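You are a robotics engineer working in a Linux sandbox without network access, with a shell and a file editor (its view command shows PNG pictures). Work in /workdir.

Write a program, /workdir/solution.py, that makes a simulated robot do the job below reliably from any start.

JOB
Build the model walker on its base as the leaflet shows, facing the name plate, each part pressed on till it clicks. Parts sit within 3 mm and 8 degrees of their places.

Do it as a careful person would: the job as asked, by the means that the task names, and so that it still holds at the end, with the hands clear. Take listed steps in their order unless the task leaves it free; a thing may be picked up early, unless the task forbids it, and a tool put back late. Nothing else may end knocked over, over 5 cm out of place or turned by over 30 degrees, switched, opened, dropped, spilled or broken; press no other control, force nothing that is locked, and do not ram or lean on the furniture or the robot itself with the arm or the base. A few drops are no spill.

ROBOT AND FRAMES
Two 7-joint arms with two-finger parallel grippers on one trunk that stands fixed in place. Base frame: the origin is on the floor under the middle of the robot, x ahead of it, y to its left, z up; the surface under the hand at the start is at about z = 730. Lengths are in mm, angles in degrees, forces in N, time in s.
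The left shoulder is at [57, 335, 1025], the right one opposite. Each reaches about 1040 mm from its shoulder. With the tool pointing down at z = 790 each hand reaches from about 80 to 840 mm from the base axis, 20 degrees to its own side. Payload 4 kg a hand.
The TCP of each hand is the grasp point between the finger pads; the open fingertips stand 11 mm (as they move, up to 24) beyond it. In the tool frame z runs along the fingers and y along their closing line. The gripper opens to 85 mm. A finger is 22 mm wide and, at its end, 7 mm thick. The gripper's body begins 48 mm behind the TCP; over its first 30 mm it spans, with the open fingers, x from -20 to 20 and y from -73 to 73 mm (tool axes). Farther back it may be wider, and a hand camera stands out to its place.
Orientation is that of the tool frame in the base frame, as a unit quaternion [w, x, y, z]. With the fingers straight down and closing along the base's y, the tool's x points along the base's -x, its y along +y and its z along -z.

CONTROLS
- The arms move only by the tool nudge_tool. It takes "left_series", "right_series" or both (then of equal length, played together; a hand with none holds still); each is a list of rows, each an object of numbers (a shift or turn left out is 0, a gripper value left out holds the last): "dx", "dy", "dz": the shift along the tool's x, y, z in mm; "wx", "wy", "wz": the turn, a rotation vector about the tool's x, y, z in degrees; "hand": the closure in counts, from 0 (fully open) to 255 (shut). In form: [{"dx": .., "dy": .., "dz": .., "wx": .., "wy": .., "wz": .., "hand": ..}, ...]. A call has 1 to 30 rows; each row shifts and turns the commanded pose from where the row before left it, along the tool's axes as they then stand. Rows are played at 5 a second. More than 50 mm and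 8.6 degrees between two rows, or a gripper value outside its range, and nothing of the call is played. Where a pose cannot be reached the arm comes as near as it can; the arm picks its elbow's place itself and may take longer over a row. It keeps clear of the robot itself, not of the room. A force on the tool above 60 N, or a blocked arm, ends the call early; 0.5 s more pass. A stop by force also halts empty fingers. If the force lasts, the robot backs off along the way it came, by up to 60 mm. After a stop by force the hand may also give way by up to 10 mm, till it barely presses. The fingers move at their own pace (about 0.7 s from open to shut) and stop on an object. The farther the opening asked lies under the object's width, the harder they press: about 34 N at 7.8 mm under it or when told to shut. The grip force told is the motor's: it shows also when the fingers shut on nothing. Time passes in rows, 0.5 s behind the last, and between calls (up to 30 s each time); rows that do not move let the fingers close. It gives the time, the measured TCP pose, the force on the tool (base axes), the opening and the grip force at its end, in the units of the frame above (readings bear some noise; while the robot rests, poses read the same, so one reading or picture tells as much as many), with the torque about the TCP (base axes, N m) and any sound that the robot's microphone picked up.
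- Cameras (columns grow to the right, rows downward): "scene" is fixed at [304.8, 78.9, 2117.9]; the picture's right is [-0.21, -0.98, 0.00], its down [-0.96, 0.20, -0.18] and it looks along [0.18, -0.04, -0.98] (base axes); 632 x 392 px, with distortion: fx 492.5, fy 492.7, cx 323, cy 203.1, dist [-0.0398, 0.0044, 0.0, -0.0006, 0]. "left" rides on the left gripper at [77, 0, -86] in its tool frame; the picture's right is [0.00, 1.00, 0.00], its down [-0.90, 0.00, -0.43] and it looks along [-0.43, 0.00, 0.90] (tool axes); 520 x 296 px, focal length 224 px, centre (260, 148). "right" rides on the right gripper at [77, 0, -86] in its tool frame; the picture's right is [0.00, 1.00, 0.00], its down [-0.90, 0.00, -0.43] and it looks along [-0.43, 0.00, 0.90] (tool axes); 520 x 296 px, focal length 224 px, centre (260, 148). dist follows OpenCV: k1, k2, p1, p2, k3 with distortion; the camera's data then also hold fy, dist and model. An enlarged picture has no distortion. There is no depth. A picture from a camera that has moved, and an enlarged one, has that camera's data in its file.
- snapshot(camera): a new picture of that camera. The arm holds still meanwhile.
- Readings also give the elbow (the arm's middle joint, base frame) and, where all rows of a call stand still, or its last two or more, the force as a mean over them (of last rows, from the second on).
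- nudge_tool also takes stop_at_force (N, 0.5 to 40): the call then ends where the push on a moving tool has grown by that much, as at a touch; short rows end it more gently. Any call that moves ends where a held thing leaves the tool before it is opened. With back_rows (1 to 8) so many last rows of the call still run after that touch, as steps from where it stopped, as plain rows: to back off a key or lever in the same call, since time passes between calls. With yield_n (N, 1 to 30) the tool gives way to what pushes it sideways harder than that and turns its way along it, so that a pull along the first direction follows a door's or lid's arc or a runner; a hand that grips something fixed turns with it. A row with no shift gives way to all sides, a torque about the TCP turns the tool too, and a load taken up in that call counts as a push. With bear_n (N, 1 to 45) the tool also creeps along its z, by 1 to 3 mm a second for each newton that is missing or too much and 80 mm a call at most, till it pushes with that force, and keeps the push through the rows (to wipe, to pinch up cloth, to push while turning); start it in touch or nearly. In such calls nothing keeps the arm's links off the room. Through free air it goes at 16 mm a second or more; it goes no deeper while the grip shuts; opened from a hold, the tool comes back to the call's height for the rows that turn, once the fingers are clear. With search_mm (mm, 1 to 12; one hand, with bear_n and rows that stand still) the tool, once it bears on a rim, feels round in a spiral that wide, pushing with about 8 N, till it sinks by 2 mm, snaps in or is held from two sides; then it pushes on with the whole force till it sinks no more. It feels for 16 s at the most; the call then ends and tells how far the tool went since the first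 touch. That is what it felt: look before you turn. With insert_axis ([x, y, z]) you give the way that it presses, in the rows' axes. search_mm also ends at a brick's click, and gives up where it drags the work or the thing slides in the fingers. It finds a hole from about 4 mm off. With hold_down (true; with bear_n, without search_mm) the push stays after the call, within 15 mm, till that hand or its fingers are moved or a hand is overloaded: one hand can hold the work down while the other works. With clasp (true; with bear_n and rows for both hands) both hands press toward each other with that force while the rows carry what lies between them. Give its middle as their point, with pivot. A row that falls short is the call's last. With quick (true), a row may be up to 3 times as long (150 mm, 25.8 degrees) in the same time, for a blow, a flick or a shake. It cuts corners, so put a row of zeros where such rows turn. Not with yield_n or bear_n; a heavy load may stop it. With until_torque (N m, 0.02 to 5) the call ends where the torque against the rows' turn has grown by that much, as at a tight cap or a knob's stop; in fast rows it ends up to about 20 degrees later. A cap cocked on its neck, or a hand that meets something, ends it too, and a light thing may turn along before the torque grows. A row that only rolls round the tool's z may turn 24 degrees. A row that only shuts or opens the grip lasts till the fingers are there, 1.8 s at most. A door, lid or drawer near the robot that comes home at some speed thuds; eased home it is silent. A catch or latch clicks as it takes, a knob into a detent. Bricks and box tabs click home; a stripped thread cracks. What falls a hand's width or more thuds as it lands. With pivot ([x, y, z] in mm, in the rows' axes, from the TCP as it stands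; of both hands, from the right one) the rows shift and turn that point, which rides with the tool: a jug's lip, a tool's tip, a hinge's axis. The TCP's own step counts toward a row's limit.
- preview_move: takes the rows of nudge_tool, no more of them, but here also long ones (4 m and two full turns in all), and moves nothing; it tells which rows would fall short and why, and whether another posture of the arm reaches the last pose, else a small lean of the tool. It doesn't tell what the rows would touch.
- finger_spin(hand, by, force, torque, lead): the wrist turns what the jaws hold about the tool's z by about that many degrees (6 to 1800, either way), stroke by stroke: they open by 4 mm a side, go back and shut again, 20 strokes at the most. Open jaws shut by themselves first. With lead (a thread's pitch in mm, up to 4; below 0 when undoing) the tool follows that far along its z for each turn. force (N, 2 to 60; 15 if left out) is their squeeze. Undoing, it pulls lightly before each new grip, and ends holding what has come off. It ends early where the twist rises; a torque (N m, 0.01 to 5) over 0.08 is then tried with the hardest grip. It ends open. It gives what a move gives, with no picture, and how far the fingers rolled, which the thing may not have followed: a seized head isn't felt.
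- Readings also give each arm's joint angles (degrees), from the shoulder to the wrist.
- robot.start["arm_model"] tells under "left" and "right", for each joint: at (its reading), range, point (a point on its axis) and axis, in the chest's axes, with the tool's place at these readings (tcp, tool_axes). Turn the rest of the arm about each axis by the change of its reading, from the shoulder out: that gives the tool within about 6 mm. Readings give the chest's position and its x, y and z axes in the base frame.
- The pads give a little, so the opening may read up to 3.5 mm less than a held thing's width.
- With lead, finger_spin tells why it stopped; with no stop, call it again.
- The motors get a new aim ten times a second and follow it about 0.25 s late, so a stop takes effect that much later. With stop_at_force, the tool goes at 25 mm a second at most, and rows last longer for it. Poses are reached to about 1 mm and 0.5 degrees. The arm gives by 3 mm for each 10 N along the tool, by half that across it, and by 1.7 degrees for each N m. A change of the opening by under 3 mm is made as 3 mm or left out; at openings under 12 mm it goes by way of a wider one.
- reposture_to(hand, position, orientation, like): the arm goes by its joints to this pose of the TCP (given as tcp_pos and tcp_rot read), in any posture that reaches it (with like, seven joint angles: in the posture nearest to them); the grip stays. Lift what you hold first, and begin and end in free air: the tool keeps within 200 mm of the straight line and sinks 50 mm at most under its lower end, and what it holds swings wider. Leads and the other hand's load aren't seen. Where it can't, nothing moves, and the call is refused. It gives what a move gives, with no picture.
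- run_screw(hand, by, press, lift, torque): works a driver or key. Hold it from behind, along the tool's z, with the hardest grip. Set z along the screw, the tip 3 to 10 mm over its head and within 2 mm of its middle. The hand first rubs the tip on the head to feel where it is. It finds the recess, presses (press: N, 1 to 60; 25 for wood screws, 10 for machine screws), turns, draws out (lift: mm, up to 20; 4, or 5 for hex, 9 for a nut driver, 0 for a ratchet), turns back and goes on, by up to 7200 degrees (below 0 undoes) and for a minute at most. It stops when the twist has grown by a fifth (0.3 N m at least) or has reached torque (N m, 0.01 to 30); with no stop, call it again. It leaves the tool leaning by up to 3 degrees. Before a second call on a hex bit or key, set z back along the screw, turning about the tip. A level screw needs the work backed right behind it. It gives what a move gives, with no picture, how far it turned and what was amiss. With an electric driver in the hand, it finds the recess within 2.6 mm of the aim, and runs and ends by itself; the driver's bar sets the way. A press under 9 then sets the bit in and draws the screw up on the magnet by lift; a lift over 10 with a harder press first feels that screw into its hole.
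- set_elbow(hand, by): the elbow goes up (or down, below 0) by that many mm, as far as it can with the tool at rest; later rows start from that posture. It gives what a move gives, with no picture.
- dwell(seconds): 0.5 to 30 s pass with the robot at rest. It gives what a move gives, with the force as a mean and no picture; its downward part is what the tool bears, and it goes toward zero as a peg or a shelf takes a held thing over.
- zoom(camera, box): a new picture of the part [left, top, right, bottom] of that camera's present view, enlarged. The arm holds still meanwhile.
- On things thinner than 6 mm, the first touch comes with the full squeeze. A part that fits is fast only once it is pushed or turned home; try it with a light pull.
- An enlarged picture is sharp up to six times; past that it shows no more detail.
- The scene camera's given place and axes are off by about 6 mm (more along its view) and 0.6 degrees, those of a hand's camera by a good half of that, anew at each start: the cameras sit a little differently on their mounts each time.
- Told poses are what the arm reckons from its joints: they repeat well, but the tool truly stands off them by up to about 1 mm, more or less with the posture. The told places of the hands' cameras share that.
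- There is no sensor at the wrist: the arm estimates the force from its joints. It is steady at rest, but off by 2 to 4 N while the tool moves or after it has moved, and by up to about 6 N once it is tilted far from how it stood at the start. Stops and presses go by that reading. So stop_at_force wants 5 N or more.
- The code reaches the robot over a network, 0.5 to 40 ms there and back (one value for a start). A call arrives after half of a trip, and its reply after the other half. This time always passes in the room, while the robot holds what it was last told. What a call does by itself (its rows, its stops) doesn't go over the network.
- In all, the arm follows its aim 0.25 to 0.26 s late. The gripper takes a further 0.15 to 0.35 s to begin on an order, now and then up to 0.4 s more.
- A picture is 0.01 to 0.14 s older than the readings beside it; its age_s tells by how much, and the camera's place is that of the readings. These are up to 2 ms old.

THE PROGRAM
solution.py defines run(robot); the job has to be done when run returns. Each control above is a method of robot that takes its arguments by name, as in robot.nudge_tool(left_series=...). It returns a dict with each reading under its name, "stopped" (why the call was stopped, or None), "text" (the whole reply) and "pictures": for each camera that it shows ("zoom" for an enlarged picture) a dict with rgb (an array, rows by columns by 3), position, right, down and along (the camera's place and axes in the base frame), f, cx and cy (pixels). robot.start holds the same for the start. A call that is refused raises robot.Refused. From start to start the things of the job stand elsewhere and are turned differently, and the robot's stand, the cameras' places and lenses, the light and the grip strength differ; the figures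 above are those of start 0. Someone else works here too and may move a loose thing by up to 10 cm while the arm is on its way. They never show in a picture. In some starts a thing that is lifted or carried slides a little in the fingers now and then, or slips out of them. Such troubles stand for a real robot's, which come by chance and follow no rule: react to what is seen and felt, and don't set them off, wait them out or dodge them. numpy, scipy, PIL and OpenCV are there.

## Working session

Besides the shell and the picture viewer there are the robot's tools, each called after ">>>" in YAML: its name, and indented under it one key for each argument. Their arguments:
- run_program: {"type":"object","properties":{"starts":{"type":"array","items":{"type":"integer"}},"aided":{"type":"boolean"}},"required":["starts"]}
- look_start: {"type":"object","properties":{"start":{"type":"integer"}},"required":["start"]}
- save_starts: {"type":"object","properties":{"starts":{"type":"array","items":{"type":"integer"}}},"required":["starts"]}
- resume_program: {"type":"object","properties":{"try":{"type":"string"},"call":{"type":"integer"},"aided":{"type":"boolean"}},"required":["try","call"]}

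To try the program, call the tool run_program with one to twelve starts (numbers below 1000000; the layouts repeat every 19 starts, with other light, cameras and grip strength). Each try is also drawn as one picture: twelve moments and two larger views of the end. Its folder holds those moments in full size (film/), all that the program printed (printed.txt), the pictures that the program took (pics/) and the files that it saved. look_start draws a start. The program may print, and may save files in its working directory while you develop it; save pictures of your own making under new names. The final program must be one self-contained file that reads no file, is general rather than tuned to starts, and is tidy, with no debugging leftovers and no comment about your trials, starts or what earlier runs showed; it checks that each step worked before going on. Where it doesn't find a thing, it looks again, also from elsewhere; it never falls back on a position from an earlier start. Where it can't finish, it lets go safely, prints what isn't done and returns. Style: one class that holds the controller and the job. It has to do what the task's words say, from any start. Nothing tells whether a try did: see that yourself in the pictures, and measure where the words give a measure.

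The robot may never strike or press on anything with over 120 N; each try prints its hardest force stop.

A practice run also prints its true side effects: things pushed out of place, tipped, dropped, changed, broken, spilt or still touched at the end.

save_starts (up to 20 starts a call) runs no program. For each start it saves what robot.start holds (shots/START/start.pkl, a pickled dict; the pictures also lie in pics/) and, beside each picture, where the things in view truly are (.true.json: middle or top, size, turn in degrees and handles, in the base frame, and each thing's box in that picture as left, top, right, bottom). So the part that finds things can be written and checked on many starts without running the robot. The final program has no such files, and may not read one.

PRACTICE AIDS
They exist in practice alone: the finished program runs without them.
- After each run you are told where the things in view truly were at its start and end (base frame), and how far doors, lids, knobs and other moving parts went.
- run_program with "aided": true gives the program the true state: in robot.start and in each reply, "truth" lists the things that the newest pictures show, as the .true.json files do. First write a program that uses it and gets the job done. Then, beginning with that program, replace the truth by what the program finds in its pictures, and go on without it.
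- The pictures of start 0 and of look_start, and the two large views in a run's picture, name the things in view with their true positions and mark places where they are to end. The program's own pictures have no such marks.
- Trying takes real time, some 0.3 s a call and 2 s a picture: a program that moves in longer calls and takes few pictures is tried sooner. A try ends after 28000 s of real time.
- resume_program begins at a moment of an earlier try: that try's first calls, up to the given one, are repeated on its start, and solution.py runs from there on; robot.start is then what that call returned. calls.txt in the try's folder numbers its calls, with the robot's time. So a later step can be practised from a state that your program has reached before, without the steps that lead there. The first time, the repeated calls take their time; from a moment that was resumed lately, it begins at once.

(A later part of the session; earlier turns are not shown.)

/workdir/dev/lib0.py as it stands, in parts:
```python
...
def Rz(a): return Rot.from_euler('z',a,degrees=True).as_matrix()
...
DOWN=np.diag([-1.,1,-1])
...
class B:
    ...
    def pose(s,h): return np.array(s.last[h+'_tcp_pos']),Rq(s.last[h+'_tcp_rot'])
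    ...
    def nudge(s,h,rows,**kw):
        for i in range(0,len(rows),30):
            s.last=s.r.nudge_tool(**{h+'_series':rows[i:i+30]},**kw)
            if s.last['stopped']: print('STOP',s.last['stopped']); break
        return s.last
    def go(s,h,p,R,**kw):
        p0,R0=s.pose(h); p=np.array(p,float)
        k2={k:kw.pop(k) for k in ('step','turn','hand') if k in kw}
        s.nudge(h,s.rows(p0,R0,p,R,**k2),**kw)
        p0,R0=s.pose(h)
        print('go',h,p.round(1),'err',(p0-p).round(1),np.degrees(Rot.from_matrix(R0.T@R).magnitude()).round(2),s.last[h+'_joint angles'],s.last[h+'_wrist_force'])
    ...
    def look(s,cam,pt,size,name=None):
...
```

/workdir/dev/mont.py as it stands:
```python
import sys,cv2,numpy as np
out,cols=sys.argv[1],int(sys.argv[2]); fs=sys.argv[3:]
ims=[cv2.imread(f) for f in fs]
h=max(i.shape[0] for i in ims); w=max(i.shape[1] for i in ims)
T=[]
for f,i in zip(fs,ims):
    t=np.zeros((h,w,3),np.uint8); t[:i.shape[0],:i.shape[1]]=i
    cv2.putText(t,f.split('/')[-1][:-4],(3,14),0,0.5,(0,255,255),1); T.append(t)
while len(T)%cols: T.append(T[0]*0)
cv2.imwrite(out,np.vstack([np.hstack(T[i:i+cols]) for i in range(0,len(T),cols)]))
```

View /workdir/start0/pics/000_scene.png

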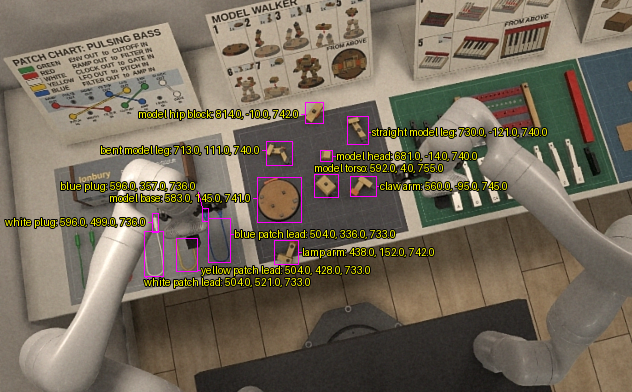

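```bash
cd /workdir/dev; python3 fitcad.py "show(list(MOD))"; cat e5.py; cat e4.py; ls ../runs/008_start3 ../runs/008_start3/pics; cat ../runs/008_start3/printed.txt | head -60; cat ../runs/008_start3/calls.txt | head -60
```

```text
bent size [23.82 43.64 79.55] centre [ 653.34 -192.19  740.49] low 730.16 up [ 1.    0.   -0.06] dv [0.11 0.11 0.12 0.01 0.02 0.02]
    fw=23.82 f0=-12.04 f1=19.12 fh=13.06 r=1.00 r2=0.10 tw=23.58 ty=-22.90 th=3.60 s0y=2.10 s0w=13.04 s0d=13.91 kz=38.15 s1x=0.21 s1y=-8.15 s1w=15.63 s1d=19.13 t0w=12.65 t0d=14.10 bz=60.17 bx=-0.04 by=11.84 t1w=16.09 t1d=17.39 bw=16.67 bd=17.81 top=70.33 pw=8.10 ph=9.20 pt=5.45 pc=1.85 ay=2.01 az=16.06 aw=15.15 ar=4.46 kz2=38.26 kw=17.17 kr=6.01 hw=9.48 o0=-20.23 o1=-16.10 ox=0.16 ow=14.19 oz0=32.17 oz1=45.13
straight size [23.61 41.91 79.45] centre [749.27 110.98 740.31] low 730.18 up [ 1.   -0.   -0.07] dv [0.12 0.08 0.15 0.01 0.02 0.02]
    fw=23.61 f0=-11.90 f1=19.23 fh=12.94 r=1.00 r2=0.30 tw=23.21 ty=-22.68 th=4.16 s0y=2.21 s0w=13.11 s0d=13.89 kz=38.20 s1x=0.24 s1y=-4.91 s1w=15.91 s1d=19.00 t0w=12.59 t0d=14.21 bz=60.30 bx=0.30 by=-11.94 t1w=15.92 t1d=17.84 bw=16.89 bd=17.88 top=70.36 pw=8.15 ph=9.07 pt=5.56 pc=1.95 ay=2.12 az=16.07 aw=15.32 ar=4.42 kz2=38.26 kw=17.60 kr=5.95 hw=10.43
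claw size [33.73 55.08 58.24] centre [623.52 -81.16 745.4 ] low 729.99 up [ 0.99  0.01 -0.14] dv [0.11 0.14 0.14 0.01 0.01 0.01]
    w0=14.30 d0=21.93 h0=13.91 r=1.00 uz0=-27.90 ux0=14.10 uy0=-0.10 uw0=13.12 ud0=16.33 uz1=11.83 ux1=14.32 uw1=13.21 ud1=15.91 fx=17.03 fw=19.08 f0=-28.21 f1=12.85 fz0=-44.33 fz1=-28.40 hw=7.39 d1z=3.05 d1x=21.88 d1r=6.01 d2y=0.00 d2z=-37.50 d2x=26.30 cx=6.63 cw=4.08 c0=-42.23 cz0=-41.09 cz1=-31.40
lamp size [34.12 50.05 58.4 ] centre [727.11 -24.83 741.96] low 730.38 up [0.95 0.   0.31] dv [0.08 0.1  0.22 0.01 0.01 0.01]
    w0=14.04 d0=21.98 h0=14.03 r=1.00 uz0=-30.03 ux0=13.94 uy0=0.09 uw0=12.66 ud0=16.37 uz1=11.83 ux1=14.22 uw1=13.57 ud1=16.07 fx=17.08 fw=19.00 f0=-28.00 f1=12.97 fz0=-44.36 fz1=-28.29 hw=9.16 d1z=3.83 d1x=21.61 d1r=5.48 d2y=3.09 d2z=-36.41 d2x=27.10 lz=-36.37 l0=-37.08 l1=-37.08 lr0=6.10 lr1=6.42 lr2=6.41
hip size [62.26 27.74 24.68] centre [406.38 -37.05 743.03] low 730.68 up [0. 0. 1.] dv [0.09 0.09 0.09 0.01 0.01 0.01]
    w=62.26 d=24.16 h=15.49 r=1.00 ow=19.79 o0=-15.66 oz0=0.66 oz1=14.69 pw=9.85 ph=9.19 pt=7.83 pc=1.97
head size [26.11 28.06 20.39] centre [ 433.14 -190.5   740.81] low 730.55 up [0.   0.01 1.  ] dv [0.1  0.14 0.25 0.01 0.   0.  ]
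    w=26.11 d=26.05 h=12.76 r=1.00 top=20.39 ty=1.88 tw=20.61 td=18.75 ow=20.90 o0=-15.04 oz0=3.88 oz1=10.90
torso size [76.39 43.13 52.16] centre [518.1  -72.04 755.26] low 729.12 up [-0.  0.  1.] dv [0.11 0.13 0.15 0.01 0.01 0.01]
    ww=32.24 wd=25.48 z0=13.16 r=1.00 y0=-0.06 w0=38.87 d0=30.34 z1=21.58 y1=-1.62 w1=48.23 d1=35.34 z2=36.78 z3=42.89 y3=0.83 w3=42.77 d3=30.71 bw=29.99 b1=23.79 bz0=14.80 bz1=38.91 pw=7.85 ph=9.27 pt=5.76 pc=2.03 ox0=-20.08 ox1=4.80 oz0=22.34 oz1=35.46 lx=38.19 ld=16.03 lz0=19.01 lz1=28.91 sx=32.19 sw=5.98 sh=6.59 st=6.18
base size [124.97 125.38  22.68] centre [606.11  84.2  741.62] low 730.21 up [0. 0. 1.] dv [0.14 0.29 0.7  0.02 0.01 0.01]
    r0=62.48 h=13.10 r1=58.01 r2=56.02 h2=14.04 ow=40.56 o0=-62.89 o1=-57.91 oz0=1.73 oz1=11.99 x1=-21.07 y1=-12.06 x2=21.14 y2=12.05 pw=7.72 ph=8.64 pt=5.79 pc=1.84
def brief(r,h='right'):
    return (round(r['time_s'],1),r[h+'_tcp_pos'],r[h+'_wrist_force'],r[h+'_finger_gap'],r[h+'_gripper_force'],r['stopped'],{k:v for k,v in r.items() if not k.startswith(('left','right','chest','text','time','truth','pictures','stopped'))})
def run(robot):
    b=B(robot)
    b.go('left',[330,500,1080],DOWN)
    for j,pos in enumerate(([520,20,900],[560,-20,1000])):
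      b.go('right',pos,DOWN)
      for c in (0,100,190):
        b.nudge('right',[{'hand':c},{},{}])
        g=b.last['right_finger_gap']/2
        for sgn in ((-1,1) if c<190 else (0,)):
            p,R=b.pose('right'); b.look('right',p+R@[0,sgn*(g+4),2],85,f'f_{j}_{c}_{sgn}')
    for d in ([1,0,0],[1,0,0],[.3,0,0],[.3,0,0],[-.5,0,0],[-.5,0,0],[-2,0,0],[0,.5,0],[0,.5,0],[0,-.5,0],[0,-.5,0],[0,0,5],[0,0,5],[0,0,0]):
        p,R=b.pose('right'); b.nudge('right',[dict(dx=d[0],dy=d[1],dz=d[2])]); p1=b.pose('right')[0]; b.last=robot.dwell(seconds=1); print(d,(R.T@(p1-p)).round(1),(R.T@(b.pose('right')[0]-p)).round(1))
    print(robot.preview_move(right_series=[{'dz':5}])['text'])
    H=np.array([433.1,-190.6,730]); R=Rz(35-90)@DOWN
    b.go('right',H+[0,0,80],R,hand=130); b.go('right',H+[0,0,27],R,step=10); b.go('right',H+[0,0,27],R)
    print(brief(b.nudge('right',[{'hand':255}])))
    b.go('right',H+[0,0,110],R); b.look('right',H+[0,0,90],110,'held')
    Tt=np.array([518.1,-72.0,730])+Rz(-15)@[0,-2.3,0]; R=Rz(-15-90)@DOWN
    b.go('right',Tt+[0,0,27+56],R);b.go('right',Tt+[0,0,27+56],R); b.look('right',Tt+[0,0,50],130,'hover')
    for i in range(22):
        print(brief(b.nudge('right',[{'dz':1}])))
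        if b.last['right_wrist_force'][2]>35: break
    b.look('right',Tt+[0,0,50],130,'seated')
    print(b.last['text'])
    for i in range(6): print(brief(b.nudge('right',[{'dz':-4}])))
    b.look('right',Tt+[0,0,50],130,'pulled')
def run(robot):
    b=B(robot)
    b.go('left',[520,170,930],DOWN)
    R=Rz(90)@Ry(-70)@DOWN@Rz(180)
    R=Rz(90)@Ry(-64.6)@DOWN
    p=np.array([520,-180,990.])-R@CAMP
    print(rep(b,'right',p,R))
    for yaw in (0,90):
        b.go('left',[520,170,930],Rz(-yaw)@DOWN)
        for c in ((0,255) if yaw==0 else (0,60,120,160,190,220,255)):
            b.nudge('left',[{'hand':c}]); print(c,b.last['left_finger_gap'],b.last['left_gripper_force'],b.last['time_s'])
            if c in (0,120,190,255):
                b.look('right',[520,170,970],330,f'g_{yaw}_{c}')
                pic=robot.snapshot(camera='left')['pictures']['left']
                pickle.dump(dict(pic=pic,read={k:v for k,v in b.last.items() if k!='pictures'}),open(f'own_{c}.pkl','wb')); cv2.imwrite(f'own_{c}.png',pic['rgb'][...,::-1])
        b.look('right',[520,170,1050],620,f'w_{yaw}')
    # the base
    rep(b,'right',np.array([420,-400,1000.]),DOWN)
    b.go('left',[606,84+90,900],DOWN,hand=255)
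    b.look('left',[700,400,780],620,'synth')
    b.go('left',[606,84+90,760],DOWN)
    b.go('left',[606,84+68-20,760],DOWN,step=2,stop_at_force=8)
    print(b.last['text'])
    b.go('left',[606,84+68-80,760],DOWN,step=4,stop_at_force=8)
    b.go('left',b.pose('left')[0]+[0,10,150],DOWN)
    robot.snapshot(camera='scene')
../runs/008_start3:
calls.txt
f_0_0_-1.pkl
f_0_0_-1.png
f_0_0_1.pkl
f_0_0_1.png
f_0_100_-1.pkl
f_0_100_-1.png
f_0_100_1.pkl
f_0_100_1.png
f_0_190_0.pkl
f_0_190_0.png
f_1_0_-1.pkl
f_1_0_-1.png
f_1_0_1.pkl
f_1_0_1.png
f_1_100_-1.pkl
f_1_100_-1.png
f_1_100_1.pkl
f_1_100_1.png
f_1_190_0.pkl
f_1_190_0.png
film
film.png
held.pkl
held.png
hover.pkl
hover.png
pics
printed.txt
pulled.pkl
pulled.png
seated.pkl
seated.png
solution.py

../runs/008_start3/pics:
000_left.json
000_left.png
000_right.json
000_right.png
000_scene.json
000_scene.png
005_zoom.json
005_zoom.png
006_zoom.json
006_zoom.png
008_zoom.json
008_zoom.png
009_zoom.json
009_zoom.png
011_zoom.json
011_zoom.png
015_zoom.json
015_zoom.png
016_zoom.json
016_zoom.png
018_zoom.json
018_zoom.png
019_zoom.json
019_zoom.png
021_zoom.json
021_zoom.png
063_zoom.json
063_zoom.png
067_zoom.json
067_zoom.png
093_zoom.json
093_zoom.png
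101_zoom.json
101_zoom.png
go left [ 330.  500. 1080.] err [ 0.1  0.  -0.6] 0.53 [-97.8, 32.4, -103.0, 97.6, 31.4, 90.0, 172.9] [1.0, -1.0, -2.2]
go right [520.  20. 900.] err [ 0.4 -1.  -0.3] 0.16 [18.0, 49.5, -40.7, 68.7, 31.4, 72.3, 122.4] [-0.4, 1.4, 0.3]
go right [ 560.  -20. 1000.] err [-0.5 -0.2  0.3] 0.23 [15.0, 46.4, -42.1, 54.4, 28.9, 87.8, 132.0] [-1.1, 0.3, 0.2]
[1, 0, 0] [ 1.4  0.1 -0. ] [1.3 0.1 0.1]
[1, 0, 0] [ 0.9  0.5 -0.1] [ 0.8  0.5 -0.1]
[0.3, 0, 0] [-0.1 -0.   0. ] [-0.1 -0.   0. ]
[0.3, 0, 0] [0. 0. 0.] [0. 0. 0.]
[-0.5, 0, 0] [0. 0. 0.] [0. 0. 0.]
[-0.5, 0, 0] [0. 0. 0.] [-1.  -0.1 -0.2]
[-2, 0, 0] [-1.3 -0.5  1. ] [-1.3 -0.5  0.8]
[0, 0.5, 0] [0. 0. 0.] [0. 0. 0.]
[0, 0.5, 0] [-0.4  1.   0.2] [-0.4  1.   0.1]
[0, -0.5, 0] [0. 0. 0.] [0. 0. 0.]
[0, -0.5, 0] [ 0.4 -1.1 -0.1] [ 0.4 -1.1 -0. ]
[0, 0, 5] [ 0.3 -0.2  4.7] [0.2 0.1 4.2]
[0, 0, 5] [-0.3  0.2  5.2] [-0.1  0.3  4.9]
[0, 0, 0] [ 0.  -0.   0.1] [0. 0. 0.]
every row is in reach
go right [ 433.1 -190.6  810. ] err [-0.6 -1.1  1. ] 0.31 [2.0, 35.2, -25.9, 113.3, 24.7, 37.2, 81.0] [-0.3, 1.3, 1.1]
go right [ 433.1 -190.6  757. ] err [-0.5  0.3 -0.8] 0.12 [5.9, 41.5, -20.6, 115.5, 29.7, 28.0, 76.6] [-1.1, 1.5, 2.7]
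go right [ 433.1 -190.6  757. ] err [0.8 0.4 0.7] 0.26 [5.8, 41.3, -20.7, 115.3, 29.6, 28.2, 76.8] [-1.8, 1.1, 2.0]
(54.1, [433.9, -190.1, 757.6], [-1.0, 1.2, 0.8], 0.0, 18.7, None, {})
go right [ 433.1 -190.6  840. ] err [ 0.1 -1.4 -0.3] 0.24 [-0.6, 32.0, -29.0, 112.1, 22.8, 41.2, 83.0] [0.4, 0.9, 0.5]
go right [517.5 -74.2 813. ] err [-0.2 -0.1 -0.8] 0.42 [21.1, 44.6, -13.2, 87.5, 11.8, 49.6, 36.7] [-1.2, 0.1, -0.3]
go right [517.5 -74.2 813. ] err [-0.4  1.   1.2] 0.24 [21.5, 44.2, -13.0, 87.9, 12.1, 49.2, 36.4] [-1.9, 0.2, -1.7]
(58.5, [517.3, -73.1, 812.9], [-2.1, 0.0, -0.9], 0.0, 18.2, None, {})
(59.2, [517.2, -73.2, 811.8], [-1.6, -0.2, -0.9], 0.0, 19.3, None, {})
(60.0, [517.1, -73.2, 810.7], [-2.0, 0.0, -0.5], 0.0, 19.2, None, {})
(60.7, [517.0, -73.2, 809.9], [-2.3, 0.1, -0.1], 0.0, 18.8, None, {})
(61.4, [517.1, -73.3, 808.5], [-2.0, 0.5, 0.2], 0.0, 17.9, None, {})
(62.1, [517.0, -73.4, 807.4], [-2.2, 0.5, 0.5], 0.0, 18.5, None, {})
(62.9, [517.0, -73.5, 806.3], [-1.4, 0.8, 0.4], 0.0, 18.6, None, {})
(63.8, [516.9, -73.5, 805.2], [-0.9, 0.5, 0.2], 0.0, 18.9, None, {})
(64.5, [516.8, -73.5, 805.2], [-0.8, 0.4, 0.3], 0.0, 18.8, None, {})
(65.2, [517.1, -73.4, 804.7], [-1.3, -0.1, 2.6], 0.0, 18.3, None, {})
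(66.0, [517.0, -73.4, 804.7], [-1.8, -0.4, 4.6], 0.0, 18.7, None, {})
(66.7, [517.2, -73.3, 804.7], [-2.4, -0.7, 6.3], 0.0, 24.4, None, {})
(67.4, [517.2, -73.3, 804.7], [-2.8, -1.0, 8.0], 0.0, 24.5, None, {})
(68.2, [517.1, -73.3, 804.7], [-3.4, -1.4, 10.0], 0.0, 24.8, None, {})
(68.9, [517.1, -73.3, 804.7], [-4.1, -1.8, 11.7], 0.0, 25.0, None, {})
(69.6, [517.1, -73.3, 804.7], [-4.5, -2.4, 13.6], 0.0, 24.8, None, {})
(70.4, [517.1, -73.3, 804.7], [-5.1, -2.4, 15.4], 0.0, 24.9, None, {})
(71.1, [517.1, -73.3, 804.7], [-5.5, -2.8, 17.0], 0.0, 24.8, None, {})
(71.8, [517.1, -73.3, 804.7], [-6.1, -3.1, 18.9], 0.0, 24.7, None, {})
(72.6, [517.1, -73.2, 804.7], [-6.6, -3.5, 20.7], 0.0, 24.9, None, {})
(73.3, [517.1, -73.2, 804.6], [-7.2, -3.8, 22.5], 0.0, 24.9, None, {})
(74.0, [517.1, -73.2, 804.6], [-7.4, -4.1, 24.2], 0.0, 24.5, None, {})
time_s: 74.0
left_tcp_pos: [329.8, 499.9, 1080.2]
left_tcp_rot: [0.001, 0.001, 1.0, 0.0]
left_wrist_force: [0.0, -0.7, -1.4]
left_moment: [-0.07, 0.17, -0.19]
left_finger_gap: 85.2
left_gripper_force: 0.0
left_joint angles: [-97.3, 32.3, -102.7, 97.4, 31.4, 90.4, 172.7]
left_elbow: [19.0, 546.1, 1384.1]
right_tcp_pos: [517.1, -73.2, 804.6]
right_tcp_rot: [0.003, 0.792, 0.61, 0.002]
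right_wrist_force: [-7.4, -4.1, 24.2]
right_moment: [-0.36, 0.08, -0.05]
1 2.0 s nudge_tool
2 4.5 s nudge_tool
3 6.4 s nudge_tool
4 6.5 s zoom
5 6.5 s zoom
6 8.3 s nudge_tool
7 8.3 s zoom
8 8.3 s zoom
9 10.1 s nudge_tool
10 10.1 s zoom
11 11.3 s nudge_tool
12 13.2 s nudge_tool
13 13.2 s zoom
14 13.3 s zoom
15 14.9 s nudge_tool
16 14.9 s zoom
17 14.9 s zoom
18 16.5 s nudge_tool
19 16.5 s zoom
20 17.3 s nudge_tool
21 18.8 s dwell
22 19.5 s nudge_tool
23 21.1 s dwell
24 21.8 s nudge_tool
25 23.3 s dwell
26 24.1 s nudge_tool
27 25.6 s dwell
28 26.3 s nudge_tool
29 27.9 s dwell
30 28.6 s nudge_tool
31 30.1 s dwell
32 30.9 s nudge_tool
33 32.4 s dwell
34 33.1 s nudge_tool
35 34.7 s dwell
36 35.4 s nudge_tool
37 37.0 s dwell
38 37.7 s nudge_tool
39 39.2 s dwell
40 40.0 s nudge_tool
41 41.5 s dwell
42 42.2 s nudge_tool
43 43.8 s dwell
44 44.5 s nudge_tool
45 46.0 s dwell
46 46.8 s nudge_tool
47 48.3 s dwell
48 48.3 s preview_move
49 50.2 s nudge_tool
50 52.0 s nudge_tool
51 52.7 s nudge_tool
52 54.1 s nudge_tool
53 55.0 s nudge_tool
54 55.0 s zoom
55 57.0 s nudge_tool
56 57.7 s nudge_tool
57 57.7 s zoom
58 58.5 s nudge_tool
59 59.2 s nudge_tool
60 60.0 s nudge_tool
```

```bash
cd /workdir; ls shots/3 shots/3/pics; python3 -c "
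import json
d=json.load(open('shots/3/pics/000_scene.true.json'))
print(d.keys())
for t in d['things']: print(t)
"; python3 - <<'E'
import json,numpy as np
for s in range(19):
    d=json.load(open(f'/workdir/shots/{s}/pics/000_scene.true.json'))
    print(s,' | '.join('%s %d,%d y%d'%(t['name'].replace('model ','')[:5],t['centre'][0],t['centre'][1],t['yaw']) for t in sorted(d['things'],key=lambda t:t['name']) if 'model' in t['name'] or 'arm' in t['name']))
E
```

```text
shots/3:
pics
start.pkl

shots/3/pics:
000_left.json
000_left.png
000_left.true.json
000_right.json
000_right.png
000_right.true.json
000_scene.json
000_scene.png
000_scene.true.json
dict_keys(['time_s', 'things'])
{'name': 'model base', 'centre': [606.0, 84.0, 741.0], 'size': [124.0, 124.0, 23.0], 'yaw': 73.0, 'tilt': 0, 'foot_top_z': [730.0, 753.0], 'box': [243, 174, 293, 224]}
{'name': 'bent model leg', 'centre': [653.0, -193.0, 740.0], 'size': [24.0, 44.0, 79.0], 'yaw': 75.0, 'tilt': 94, 'foot_top_z': [726.0, 755.0], 'box': [352, 143, 384, 161]}
{'name': 'straight model leg', 'centre': [749.0, 110.0, 740.0], 'size': [24.0, 42.0, 79.0], 'yaw': -125.0, 'tilt': 94, 'foot_top_z': [726.0, 755.0], 'box': [225, 135, 260, 154]}
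{'name': 'model hip block', 'centre': [406.0, -38.0, 742.0], 'size': [62.0, 28.0, 25.0], 'yaw': 148.0, 'tilt': 0, 'foot_top_z': [730.0, 755.0], 'box': [329, 249, 345, 277]}
{'name': 'model torso', 'centre': [518.0, -72.0, 755.0], 'size': [76.0, 43.0, 51.0], 'yaw': -15.0, 'tilt': 0, 'foot_top_z': [730.0, 781.0], 'box': [328, 199, 347, 230]}
{'name': 'claw arm', 'centre': [623.0, -82.0, 745.0], 'size': [34.0, 55.0, 58.0], 'yaw': 168.0, 'tilt': 99, 'foot_top_z': [724.0, 766.0], 'box': [318, 162, 339, 186]}
{'name': 'lamp arm', 'centre': [727.0, -25.0, 742.0], 'size': [34.0, 50.0, 58.0], 'yaw': -95.0, 'tilt': 72, 'foot_top_z': [716.0, 767.0], 'box': [283, 130, 310, 151]}
{'name': 'model head', 'centre': [433.0, -191.0, 740.0], 'size': [26.0, 28.0, 21.0], 'yaw': 35.0, 'tilt': 0, 'foot_top_z': [730.0, 751.0], 'box': [385, 227, 400, 242]}
{'name': 'black piano key', 'centre': [478.0, -346.0, 744.0], 'size': [12.0, 86.0, 28.0], 'yaw': -93.0, 'tilt': 0, 'foot_top_z': [730.0, 758.0]}
{'name': 'blue patch lead', 'centre': [454.0, 286.0, 733.0], 'corners': [[404.0, 301.0, 732.0], [401.0, 269.0, 732.0], [521.0, 265.0, 736.0], [521.0, 307.0, 736.0]], 'top_z': 736.0, 'box': [189, 252, 218, 304]}
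{'name': 'blue plug', 'centre': [546.0, 265.0, 736.0], 'size': [12.0, 12.0, 54.0], 'yaw': -90.0, 'tilt': 90, 'foot_top_z': [730.0, 742.0], 'box': [200, 232, 207, 252]}
{'name': 'blue plug', 'centre': [546.0, 307.0, 736.0], 'size': [12.0, 12.0, 54.0], 'yaw': -90.0, 'tilt': 90, 'foot_top_z': [730.0, 742.0]}
{'name': 'black piano key', 'centre': [638.0, -331.0, 744.0], 'size': [12.0, 86.0, 28.0], 'yaw': -93.0, 'tilt': 0, 'foot_top_z': [730.0, 758.0], 'box': [414, 127, 423, 138]}
{'name': 'yellow plug', 'centre': [546.0, 357.0, 736.0], 'size': [12.0, 12.0, 54.0], 'yaw': -90.0, 'tilt': 90, 'foot_top_z': [730.0, 742.0]}
{'name': 'a piano key', 'centre': [459.0, -398.0, 738.0], 'size': [22.0, 135.0, 17.0], 'yaw': -92.0, 'tilt': 0, 'foot_top_z': [730.0, 747.0], 'box': [458, 176, 482, 229]}
{'name': 'black piano key', 'centre': [628.0, -373.0, 744.0], 'size': [12.0, 86.0, 28.0], 'yaw': -86.0, 'tilt': 0, 'foot_top_z': [730.0, 758.0]}
0 bent  713,111 y-125 | claw  560,-95 y132 | lamp  438,152 y147 | base 583,145 y100 | head 681,-14 y159 | hip b 814,-10 y-47 | torso 592,4 y-148 | strai 730,-121 y-177
1 bent  748,64 y92 | claw  474,-220 y110 | lamp  522,182 y103 | base 625,-17 y69 | head 597,174 y-168 | hip b 702,162 y150 | torso 579,-224 y16 | strai 430,-87 y-144
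2 bent  433,-26 y173 | claw  500,276 y76 | lamp  516,62 y-3 | base 691,70 y92 | head 421,54 y45 | hip b 731,310 y115 | torso 554,144 y52 | strai 685,200 y152
3 bent  653,-193 y75 | claw  623,-82 y168 | lamp  727,-25 y-95 | base 606,84 y73 | head 433,-191 y35 | hip b 406,-38 y148 | torso 518,-72 y-15 | strai 749,110 y-125
4 bent  488,139 y-23 | claw  710,58 y167 | lamp  510,319 y-172 | base 446,-52 y76 | head 609,121 y142 | hip b 588,-121 y106 | torso 664,-35 y103 | strai 695,150 y-139
5 bent  640,-158 y-15 | claw  529,69 y-121 | lamp  432,36 y149 | base 674,-19 y-175 | head 509,178 y-21 | hip b 530,-46 y-132 | torso 500,-138 y36 | strai 618,145 y99
6 bent  457,46 y-28 | claw  487,249 y-109 | lamp  615,280 y-130 | base 610,111 y-99 | head 739,296 y-67 | hip b 487,159 y124 | torso 640,-111 y-179 | strai 728,117 y-103
7 bent  567,-161 y6 | claw  432,-1 y61 | lamp  432,153 y63 | base 578,2 y-77 | head 431,-84 y75 | hip b 623,221 y-156 | torso 702,-141 y-60 | strai 715,136 y-65
8 bent  534,-61 y160 | claw  627,-238 y-125 | lamp  753,59 y-35 | base 591,95 y-57 | head 449,21 y157 | hip b 418,-158 y-103 | torso 731,-173 y-57 | strai 748,213 y61
9 bent  478,-88 y151 | claw  432,-216 y168 | lamp  482,-4 y170 | base 649,1 y89 | head 762,163 y-136 | hip b 380,189 y-94 | torso 693,-259 y53 | strai 543,177 y171
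10 bent  547,-165 y-99 | claw  542,-32 y116 | lamp  495,109 y85 | base 673,186 y-123 | head 437,209 y132 | hip b 730,-76 y-179 | torso 671,-149 y-90 | strai 736,37 y-121
11 bent  719,-121 y-170 | claw  652,-308 y-120 | lamp  554,125 y-165 | base 716,32 y-79 | head 672,-230 y-5 | hip b 536,5 y-145 | torso 536,-111 y82 | strai 458,127 y55
12 bent  552,-180 y-176 | claw  436,167 y1 | lamp  610,266 y159 | base 732,77 y88 | head 519,271 y147 | hip b 534,-35 y122 | torso 688,-96 y-43 | strai 577,177 y-165
13 bent  570,-91 y139 | claw  418,176 y-158 | lamp  610,29 y-14 | base 576,201 y100 | head 531,27 y-42 | hip b 833,45 y125 | torso 772,-182 y152 | strai 766,161 y52
14 bent  545,272 y-105 | claw  553,-18 y21 | lamp  463,264 y-70 | base 727,-17 y45 | head 637,230 y-121 | hip b 452,16 y-92 | torso 626,128 y-153 | strai 738,191 y-103
15 bent  574,39 y145 | claw  774,-120 y-115 | lamp  425,138 y173 | base 725,62 y-41 | head 678,201 y-96 | hip b 461,298 y64 | torso 683,-161 y-124 | strai 530,177 y-154
16 bent  472,-76 y48 | claw  759,51 y-30 | lamp  751,-100 y150 | base 599,-15 y-170 | head 403,43 y-121 | hip b 606,-217 y68 | torso 453,-189 y-87 | strai 613,211 y-89
17 bent  663,162 y-5 | claw  485,-21 y90 | lamp  477,168 y-23 | base 662,-65 y-82 | head 763,93 y54 | hip b 795,1 y39 | torso 677,-214 y-81 | strai 651,69 y112
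18 bent  638,-190 y-92 | claw  816,-101 y6 | lamp  478,70 y-74 | base 684,6 y17 | head 573,99 y110 | hip b 536,-246 y-132 | torso 726,-225 y125 | strai 552,-72 y125
```

```bash
cd /workdir/dev; cat > e6.py <<'E'
def brief(r,h='right'):
    return (round(r['time_s'],1),r[h+'_tcp_pos'],r[h+'_wrist_force'],r[h+'_moment'],r[h+'_finger_gap'],r[h+'_gripper_force'],r['stopped'],{k:v for k,v in r.items() if not k.startswith(('left','right','chest','text','time','truth','pictures','stopped'))})
def tr(robot,name,cam='scene'):
    t=[t for t in robot.snapshot(camera=cam)['truth'] if t['name']==name][0]; print(t); return np.array(t['centre']),t['yaw']
def run(robot):
    b=B(robot)
    b.go('left',[330,500,1080],DOWN)
    for it in range(2):
        c,y=tr(robot,'model head','scene' if it==0 else 'right')
        H=np.array([c[0],c[1],730])+Rz(y)@[0,1,0]; R=Rz((y-90+90)%180-90)@DOWN; fl=y
        b.go('right',H+[0,0,70],R,hand=130)
    c,y=tr(robot,'model head','right'); H=np.array([c[0],c[1],730])+Rz(y)@[0,1,0]
    b.go('right',H+[0,0,50],R); b.go('right',H+[0,0,27],R,step=8)
    print(brief(b.nudge('right',[{'hand':255}])))
    pg=b.pose('right')[0]
    b.go('right',H+[0,0,110],R); b.look('right',H+[0,0,90],110,'held')
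    c,yt=tr(robot,'model torso')
    Tt=np.array([c[0],c[1],730])+Rz(yt)@[0,-2.3,0]; R=Rz(yt-y)@R
    for off in (4,2.5,0):
        b.go('right',Tt+[0,off,27+60],R);b.go('right',Tt+[0,off,27+53],R,step=3); b.look('right',Tt+[0,0,50],130,f'hover{off}')
        print('off',off)
        for i in range(30):
            print(brief(b.nudge('right',[{'dz':1}])))
            if b.last['right_wrist_force'][2]>(7 if off else 36): break
        b.look('right',Tt+[0,0,50],130,f'seated{off}')
        if off:
            b.nudge('right',[{'dz':-8}]*3)
            c,yt2=tr(robot,'model torso','right'); Tt=np.array([c[0],c[1],730])+Rz(yt2)@[0,-2.3,0]
    print(b.last['text'])
    for i in range(8): print(brief(b.nudge('right',[{'dz':-4}])))
    b.look('right',Tt+[0,0,50],130,'pulled')
    b.go('right',b.pose('right')[0]+[0,0,50],R)
    c,yh=tr(robot,'model hip block'); Hp=np.array([c[0],c[1],730])+Rz(yh)@[0,1.8,0]
    dy=(yh-yt+90)%180-90; R=Rz(dy)@R
    b.go('right',Hp+[0,3,27+42+45],R); b.go('right',Hp+[0,3,27+42+27],R,step=4)
    b.look('right',Hp+[0,0,40],160,'hover2')
    r=b.nudge('right',[{}]*3,bear_n=25,search_mm=5); print(brief(r)); print(r['text'])
    b.look('right',Hp+[0,0,40],160,'seated2')
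    r=b.nudge('right',[{}]*5,bear_n=35); print(brief(r)); print(r['text'])
    b.nudge('right',[{'dz':-10}]*3); b.look('right',Hp+[0,0,40],160,'pulled2')
    b.nudge('right',[{'dz':5}]*10,stop_at_force=5); print(b.last['text'])
    b.nudge('right',[{'hand':100}]); b.nudge('right',[{'dz':-30}]*3)
E
cat lib0.py kin0.py e6.py > ../solution.py
```

```text
(no output)
```

>>> run_program:
  starts: [3]
  aided: true

```text
start 3: the program ran to its end; ended at 73 s after 90 calls; force stops 0; side effects: none; picture: runs/009_start3/film.png
truly, at the start (base frame, mm): model base middle [606.0, 84.0, 741.0], turned 73.0 degrees; bent model leg middle [653.0, -193.0, 740.0], turned 75.0 degrees; straight model leg middle [749.0, 110.0, 740.0], turned -125.0 degrees; model hip block middle [406.0, -38.0, 742.0], turned 148.0 degrees; model torso middle [518.0, -72.0, 755.0], turned -15.0 degrees; claw arm middle [623.0, -82.0, 745.0], turned 168.0 degrees; lamp arm middle [727.0, -25.0, 742.0], turned -95.0 degrees; model head middle [433.0, -191.0, 740.0], turned 35.0 degrees; black piano key middle [478.0, -346.0, 744.0], turned -93.0 degrees; blue patch lead middle [454.0, 286.0, 733.0]; blue plug middle [546.0, 265.0, 736.0], turned -90.0 degrees; blue plug middle [546.0, 307.0, 736.0], turned -90.0 degrees; black piano key middle [638.0, -331.0, 744.0], turned -93.0 degrees; yellow plug middle [546.0, 357.0, 736.0], turned -90.0 degrees; a piano key middle [459.0, -398.0, 738.0], turned -92.0 degrees; black piano key middle [628.0, -373.0, 744.0], turned -86.0 degrees
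truly, at the end (base frame, mm): model base middle [606.0, 84.0, 741.0], turned 73.0 degrees; bent model leg middle [653.0, -193.0, 740.0], turned 75.0 degrees; straight model leg middle [749.0, 110.0, 740.0], turned -125.0 degrees; model hip block middle [406.0, -41.0, 742.0], turned 149.0 degrees; model torso middle [406.0, -41.0, 771.0], turned -32.0 degrees; claw arm middle [623.0, -82.0, 745.0], turned 168.0 degrees; lamp arm middle [727.0, -25.0, 742.0], turned -95.0 degrees; model head middle [405.0, -44.0, 798.0], turned -32.0 degrees; black piano key middle [478.0, -346.0, 744.0], turned -93.0 degrees; white patch lead middle [454.0, 471.0, 733.0]; blue patch lead middle [454.0, 286.0, 733.0]; blue plug middle [546.0, 265.0, 736.0], turned -90.0 degrees; yellow patch lead middle [454.0, 378.0, 733.0]; a piano key middle [459.0, -398.0, 738.0], turned -92.0 degrees; black piano key middle [638.0, -331.0, 744.0], turned -93.0 degrees; white plug middle [546.0, 491.0, 736.0], turned -90.0 degrees
es: [35.2, 36.6, -7.3, 103.1, 7.5, 40.8, 11.2]
right_elbow: [268.0, -190.0, 1362.9]
right joints allow a turn about the tool's z of: [250.0, -210.0]
the right tool went since the first touch: [1.8, -4.8, -8.9]
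chest position: [0.1, 0.1, 1024.9]
chest axes: [[1.0, 0.0, 0.0], [0.0, 1.0, 0.0], [0.0, 0.0, 1.0]]
heard: snap
stopped in row 3 (right hand): it sank and bears again, or is held from two sides; the commanded pose is now the measured one
(67.6, [408.7, -37.5, 814.8], [-6.4, -3.3, 33.9], [-0.25, -0.01, -0.01], 26.0, 34.5, None, {})
time_s: 67.6
left_tcp_pos: [330.7, 499.5, 1079.8]
left_tcp_rot: [0.001, 0.001, 1.0, 0.0]
left_wrist_force: [0.0, -1.3, -1.4]
left_mean force: [0.02, -1.3, -1.38]
left_moment: [-0.01, 0.13, -0.18]
left_finger_gap: 85.2
left_gripper_force: 0.0
left_joint angles: [-97.1, 32.2, -102.5, 97.4, 31.4, 90.3, 172.6]
left_elbow: [19.9, 546.1, 1383.9]
right_tcp_pos: [408.7, -37.5, 814.8]
right_tcp_rot: [0.004, 0.875, 0.484, 0.004]
right_wrist_force: [-6.4, -3.3, 33.9]
right_mean force: [-4.97, -2.98, 26.04]
right_moment: [-0.25, -0.01, -0.01]
right_finger_gap: 26.0
right_gripper_force: 34.5
right_joint angles: [35.2, 36.8, -7.3, 103.0, 7.6, 40.3, 11.1]
right_elbow: [268.0, -189.1, 1362.1]
right joints allow a turn about the tool's z of: [250.0, -210.0]
chest position: [-0.4, 0.1, 1024.9]
chest axes: [[1.0, 0.0, 0.0006], [0.0, 1.0, 0.0], [-0.0006, 0.0, 1.0]]
STOP stopped in row 4 (right hand): the force on the tool changed by as much as was asked; the commanded pose now lies on the row's line, as far along as the tool got
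time_s: 70.2
left_tcp_pos: [331.3, 499.5, 1079.6]
left_tcp_rot: [0.001, 0.001, 1.0, 0.0]
left_wrist_force: [-0.1, -0.9, -1.6]
left_moment: [-0.12, 0.14, -0.18]
left_finger_gap: 85.2
left_gripper_force: 0.0
left_joint angles: [-97.1, 32.2, -102.5, 97.4, 31.4, 90.3, 172.6]
left_elbow: [19.9, 546.1, 1383.9]
right_tcp_pos: [407.1, -39.6, 815.3]
right_tcp_rot: [0.006, 0.875, 0.485, 0.001]
right_wrist_force: [-1.2, 0.4, 2.0]
right_moment: [0.01, -0.14, -0.05]
right_finger_gap: 26.0
right_gripper_force: 34.8
right_joint angles: [35.4, 36.6, -7.3, 103.1, 7.8, 40.7, 10.8]
right_elbow: [266.9, -188.8, 1363.0]
right joints allow a turn about the tool's z of: [250.0, -210.0]
chest position: [0.1, 0.1, 1024.9]
chest axes: [[1.0, 0.0, 0.0], [0.0, 1.0, 0.0], [0.0, 0.0, 1.0]]
stopped in row 4 (right hand): the force on the tool changed by as much as was asked; the commanded pose now lies on the row's line, as far along as the tool got
```

```bash
cd /workdir/runs/009_start3; grep -E '^(\(|off|go|\{|heard|stopped)' printed.txt | cut -c1-250 | awk 'NR<=100'; python3 ../../dev/mont.py /tmp/m.png 3 held.png hover4.png seated4.png hover0.png seated0.png pulled.png hover2.png seated2.png pulled2.png
```

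```text
go left [ 330.  500. 1080.] err [ 1.2 -0.5 -0.6] 0.16 [-97.1, 32.2, -102.5, 97.4, 31.4, 90.2, 172.7] [2.0, -1.1, -1.3]
{'name': 'model head', 'centre': [433.0, -191.0, 740.0], 'size': [26.0, 28.0, 21.0], 'yaw': 35.0, 'tilt': 0, 'foot_top_z': [730.0, 751.0]}
go right [ 432.4 -190.2  800. ] err [-0.2 -0.1 -0.3] 0.38 [2.8, 36.4, -24.8, 113.8, 25.3, 35.2, 80.3] [-0.6, 1.8, 1.6]
{'name': 'model head', 'centre': [401.0, -149.0, 740.0], 'size': [26.0, 28.0, 21.0], 'yaw': 38.0, 'tilt': 0, 'foot_top_z': [730.0, 751.0]}
go right [ 400.4 -148.2  800. ] err [-0.9  0.9  0.1] 0.53 [10.7, 35.2, -24.7, 116.5, 26.4, 33.5, 74.7] [-0.9, -0.6, 1.1]
{'name': 'model head', 'centre': [393.0, -140.0, 740.0], 'size': [26.0, 28.0, 21.0], 'yaw': 38.0, 'tilt': 0, 'foot_top_z': [730.0, 751.0]}
go right [ 392.4 -139.2  780. ] err [ 0.3 -0.1 -0.6] 0.33 [13.3, 37.7, -22.8, 117.3, 27.6, 30.3, 71.8] [-0.7, -0.4, 0.5]
go right [ 392.4 -139.2  757. ] err [ 0.4 -0.4  0.9] 0.25 [15.0, 40.4, -20.4, 118.0, 29.6, 26.7, 70.1] [-0.6, 1.6, 0.9]
(9.0, [392.5, -139.7, 757.8], [-0.9, 1.8, 0.3], [-0.28, -0.12, 0.12], 26.0, 34.7, None, {})
go right [ 392.4 -139.2  840. ] err [-0.4  0.2  0. ] 0.31 [8.5, 30.6, -29.1, 114.8, 22.5, 39.8, 76.1] [-0.8, 1.7, -0.7]
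{'name': 'model torso', 'centre': [518.0, -72.0, 755.0], 'size': [76.0, 43.0, 51.0], 'yaw': -15.0, 'tilt': 0, 'foot_top_z': [730.0, 781.0]}
go right [517.4 -70.2 817. ] err [ 0.3  0.7 -0.7] 0.2 [21.9, 44.3, -12.8, 86.9, 11.4, 50.2, 36.5] [-0.2, -0.2, 0.7]
go right [517.4 -70.2 810. ] err [-0.  -1.1  0.3] 0.17 [21.7, 44.7, -12.7, 87.5, 11.6, 49.1, 36.5] [-0.3, 0.6, 1.8]
off 4
(13.9, [517.4, -71.3, 809.4], [-0.2, 0.2, 2.0], [-0.07, 0.08, -0.04], 26.0, 34.5, None, {})
(14.6, [517.4, -71.3, 808.7], [0.1, 0.5, 3.3], [-0.07, 0.05, -0.04], 26.0, 35.2, None, {})
(15.3, [517.5, -71.2, 808.7], [-0.3, 0.1, 5.0], [-0.08, 0.08, -0.04], 26.0, 34.2, None, {})
(16.1, [517.5, -71.2, 808.7], [-0.9, -0.2, 6.9], [-0.1, 0.06, -0.03], 26.0, 34.8, None, {})
(16.8, [517.5, -71.2, 808.7], [-1.3, -0.4, 8.5], [-0.15, 0.08, -0.05], 26.0, 34.9, None, {})
{'name': 'model torso', 'centre': [518.0, -72.0, 755.0], 'size': [76.0, 43.0, 51.0], 'yaw': -15.0, 'tilt': 0, 'foot_top_z': [730.0, 781.0]}
go right [517.4 -71.7 817. ] err [ 0.1  0.  -0.5] 0.42 [21.9, 43.9, -12.6, 87.9, 11.8, 49.2, 36.2] [-0.6, 2.0, 1.0]
go right [517.4 -71.7 810. ] err [-0.7 -0.5 -0.1] 0.37 [22.0, 44.8, -12.6, 87.4, 11.8, 49.4, 36.2] [-1.8, 1.1, 0.5]
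off 2.5
(20.7, [516.7, -72.1, 809.1], [-2.0, 0.8, 1.0], [-0.11, -0.33, -0.09], 26.0, 35.3, None, {})
(21.4, [516.9, -71.9, 808.8], [-1.3, 0.8, 2.6], [-0.11, -0.3, -0.06], 26.0, 35.4, None, {})
(22.1, [516.9, -71.9, 808.8], [-2.1, 0.2, 5.3], [-0.14, -0.28, -0.07], 26.0, 35.4, None, {})
(22.9, [517.0, -71.8, 808.8], [-2.6, 0.0, 7.0], [-0.15, -0.27, -0.08], 26.0, 34.7, None, {})
(23.6, [517.0, -71.8, 808.8], [-3.1, -0.4, 8.8], [-0.17, -0.25, -0.08], 26.0, 35.1, None, {})
{'name': 'model torso', 'centre': [518.0, -72.0, 755.0], 'size': [76.0, 43.0, 51.0], 'yaw': -15.0, 'tilt': 0, 'foot_top_z': [730.0, 781.0]}
go right [517.4 -74.2 817. ] err [-0.2 -0.2 -0.4] 0.17 [21.2, 43.9, -13.0, 87.9, 11.6, 49.4, 36.7] [-0.6, 1.1, 0.3]
go right [517.4 -74.2 810. ] err [ 0.6 -0.1  0.1] 0.12 [21.5, 44.7, -12.7, 87.7, 11.9, 49.1, 36.5] [-1.2, 0.4, 0.7]
off 0
(27.5, [517.9, -73.7, 808.6], [-1.0, 0.6, 2.1], [-0.15, -0.3, 0.0], 26.0, 34.9, None, {})
(28.2, [518.0, -73.6, 808.1], [-0.8, 0.4, 1.2], [-0.05, -0.09, 0.01], 26.0, 34.6, None, {})
(29.0, [518.0, -73.6, 807.9], [-1.0, 0.1, 2.2], [-0.04, -0.09, 0.02], 26.0, 34.7, None, {})
(29.7, [518.0, -73.5, 806.8], [-1.7, -0.2, 3.6], [-0.03, -0.1, 0.04], 26.0, 34.1, None, {})
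(30.4, [518.0, -73.5, 806.5], [-2.0, -0.4, 4.2], [-0.03, -0.11, 0.04], 26.0, 34.5, None, {})
(31.2, [517.8, -73.4, 806.4], [-2.6, -0.5, 6.1], [-0.1, -0.11, 0.04], 26.0, 34.9, None, {})
(31.9, [517.8, -73.4, 806.3], [-2.7, -0.7, 6.8], [-0.08, -0.1, 0.03], 26.0, 34.8, None, {})
(32.6, [517.9, -73.4, 806.0], [-3.0, -1.0, 7.9], [-0.09, -0.1, 0.04], 26.0, 35.0, None, {})
(33.4, [518.1, -73.5, 805.1], [-3.0, -1.3, 8.7], [-0.1, -0.02, 0.02], 26.0, 34.8, None, {})
(34.1, [518.2, -73.4, 804.8], [-3.4, -1.4, 10.0], [-0.13, -0.03, 0.01], 26.0, 35.0, None, {})
(34.8, [518.2, -73.5, 804.2], [-3.9, -2.0, 11.4], [-0.12, -0.01, 0.02], 26.0, 35.1, None, {})
(35.6, [518.2, -73.4, 804.1], [-4.1, -2.0, 11.9], [-0.13, -0.02, 0.02], 26.0, 35.0, None, {})
(36.3, [518.3, -73.4, 803.7], [-4.4, -2.2, 13.4], [-0.13, 0.01, 0.03], 26.0, 35.0, None, {})
(37.0, [518.3, -73.3, 803.4], [-4.6, -1.5, 14.6], [-0.1, -0.01, 0.02], 26.0, 34.5, None, {})
(37.8, [518.3, -73.2, 799.6], [-2.4, -0.6, 8.9], [0.0, -0.02, 0.06], 26.0, 35.1, None, {'heard': 'snap'})
(38.5, [518.3, -73.2, 799.6], [-3.1, -0.9, 11.9], [-0.04, -0.01, 0.06], 26.0, 35.3, None, {})
(39.2, [518.4, -73.2, 799.6], [-3.6, -1.2, 13.8], [-0.07, 0.03, 0.07], 26.0, 35.0, None, {})
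(40.0, [518.5, -73.2, 799.6], [-4.1, -1.6, 15.4], [-0.06, 0.03, 0.06], 26.0, 35.0, None, {})
(40.7, [518.5, -73.1, 799.6], [-4.7, -1.9, 17.2], [-0.07, 0.03, 0.06], 26.0, 34.8, None, {})
(41.4, [518.5, -73.1, 799.6], [-3.9, -2.7, 18.6], [-0.05, 0.05, 0.06], 26.0, 34.7, None, {})
(42.2, [518.5, -73.1, 799.6], [-4.3, -2.8, 20.4], [-0.09, 0.05, 0.07], 26.0, 34.8, None, {})
(42.9, [518.6, -73.0, 799.6], [-4.7, -3.2, 22.3], [-0.09, 0.1, 0.06], 26.0, 34.7, None, {})
(43.6, [518.6, -73.0, 799.5], [-5.3, -3.5, 23.8], [-0.09, 0.09, 0.07], 26.0, 34.8, None, {})
(44.4, [518.7, -72.9, 799.5], [-5.7, -3.7, 25.7], [-0.12, 0.12, 0.06], 26.0, 34.5, None, {})
(45.1, [518.8, -72.9, 799.5], [-6.3, -4.1, 27.6], [-0.13, 0.13, 0.06], 26.0, 35.4, None, {})
(45.8, [518.9, -72.9, 799.4], [-6.6, -4.5, 29.1], [-0.14, 0.15, 0.06], 26.0, 34.6, None, {})
(46.6, [519.0, -72.8, 799.4], [-7.4, -4.8, 30.9], [-0.15, 0.14, 0.06], 26.0, 34.6, None, {})
(47.3, [519.1, -72.8, 799.4], [-7.1, -4.8, 31.1], [-0.13, 0.17, 0.06], 26.0, 35.1, None, {})
(48.0, [519.2, -72.7, 799.4], [-7.7, -5.0, 32.9], [-0.16, 0.16, 0.07], 26.0, 35.0, None, {})
(48.8, [519.3, -72.6, 799.3], [-8.2, -5.4, 34.5], [-0.15, 0.16, 0.06], 26.0, 35.3, None, {})
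(49.5, [519.4, -72.6, 799.3], [-6.3, -3.4, 28.7], [-0.1, 0.12, 0.06], 26.0, 34.3, None, {})
(50.3, [519.4, -72.6, 799.3], [-4.3, -2.0, 21.6], [-0.06, 0.04, 0.05], 26.0, 34.9, None, {})
(51.0, [519.3, -72.6, 799.4], [-2.2, -0.6, 14.7], [-0.03, -0.02, 0.05], 26.0, 34.1, None, {})
(51.8, [519.3, -72.7, 799.4], [-0.2, 0.9, 7.4], [0.01, -0.09, 0.06], 26.0, 34.8, None, {})
(52.5, [518.1, -73.3, 799.6], [-0.5, 0.5, 1.7], [-0.11, -0.03, 0.04], 26.0, 34.9, None, {})
(53.2, [517.4, -73.7, 803.5], [-0.3, -0.1, -2.1], [-0.06, 0.07, 0.0], 26.0, 34.9, None, {})
(54.0, [517.6, -73.8, 807.3], [-0.5, -0.2, -2.0], [-0.07, -0.05, -0.02], 26.0, 34.8, None, {})
(54.7, [517.6, -73.9, 811.6], [-0.5, 0.0, -2.2], [-0.09, 0.0, -0.1], 26.0, 34.8, None, {})
go right [517.6 -73.9 861.6] err [-0.2  0.   0.1] 0.23 [21.6, 40.1, -12.4, 85.2, 9.4, 55.7, 38.5] [-0.8, 0.2, -1.5]
{'name': 'model hip block', 'centre': [406.0, -38.0, 742.0], 'size': [62.0, 28.0, 25.0], 'yaw': 148.0, 'tilt': 0, 'foot_top_z': [730.0, 755.0]}
go right [405.  -36.5 844. ] err [ 0.6  0.2 -0.5] 0.4 [34.9, 33.7, -7.9, 101.8, 6.4, 44.5, 11.7] [-0.3, -0.2, -1.6]
go right [405.  -36.5 826. ] err [-0.5  1.2 -0.1] 0.4 [35.6, 35.7, -7.4, 102.4, 7.0, 42.5, 11.0] [-1.2, 0.1, 0.4]
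(66.0, [406.7, -40.1, 815.6], [0.0, 0.7, 1.7], [-0.28, 0.05, -0.06], 26.0, 34.7, 'stopped in row 3 (right hand): it sank and bears again, or is held from two sides; the commanded pose is now the measured one', {'the right tool went since the first to
heard: snap
stopped in row 3 (right hand): it sank and bears again, or is held from two sides; the commanded pose is now the measured one
(67.6, [408.7, -37.5, 814.8], [-6.4, -3.3, 33.9], [-0.25, -0.01, -0.01], 26.0, 34.5, None, {})
stopped in row 4 (right hand): the force on the tool changed by as much as was asked; the commanded pose now lies on the row's line, as far along as the tool got
```

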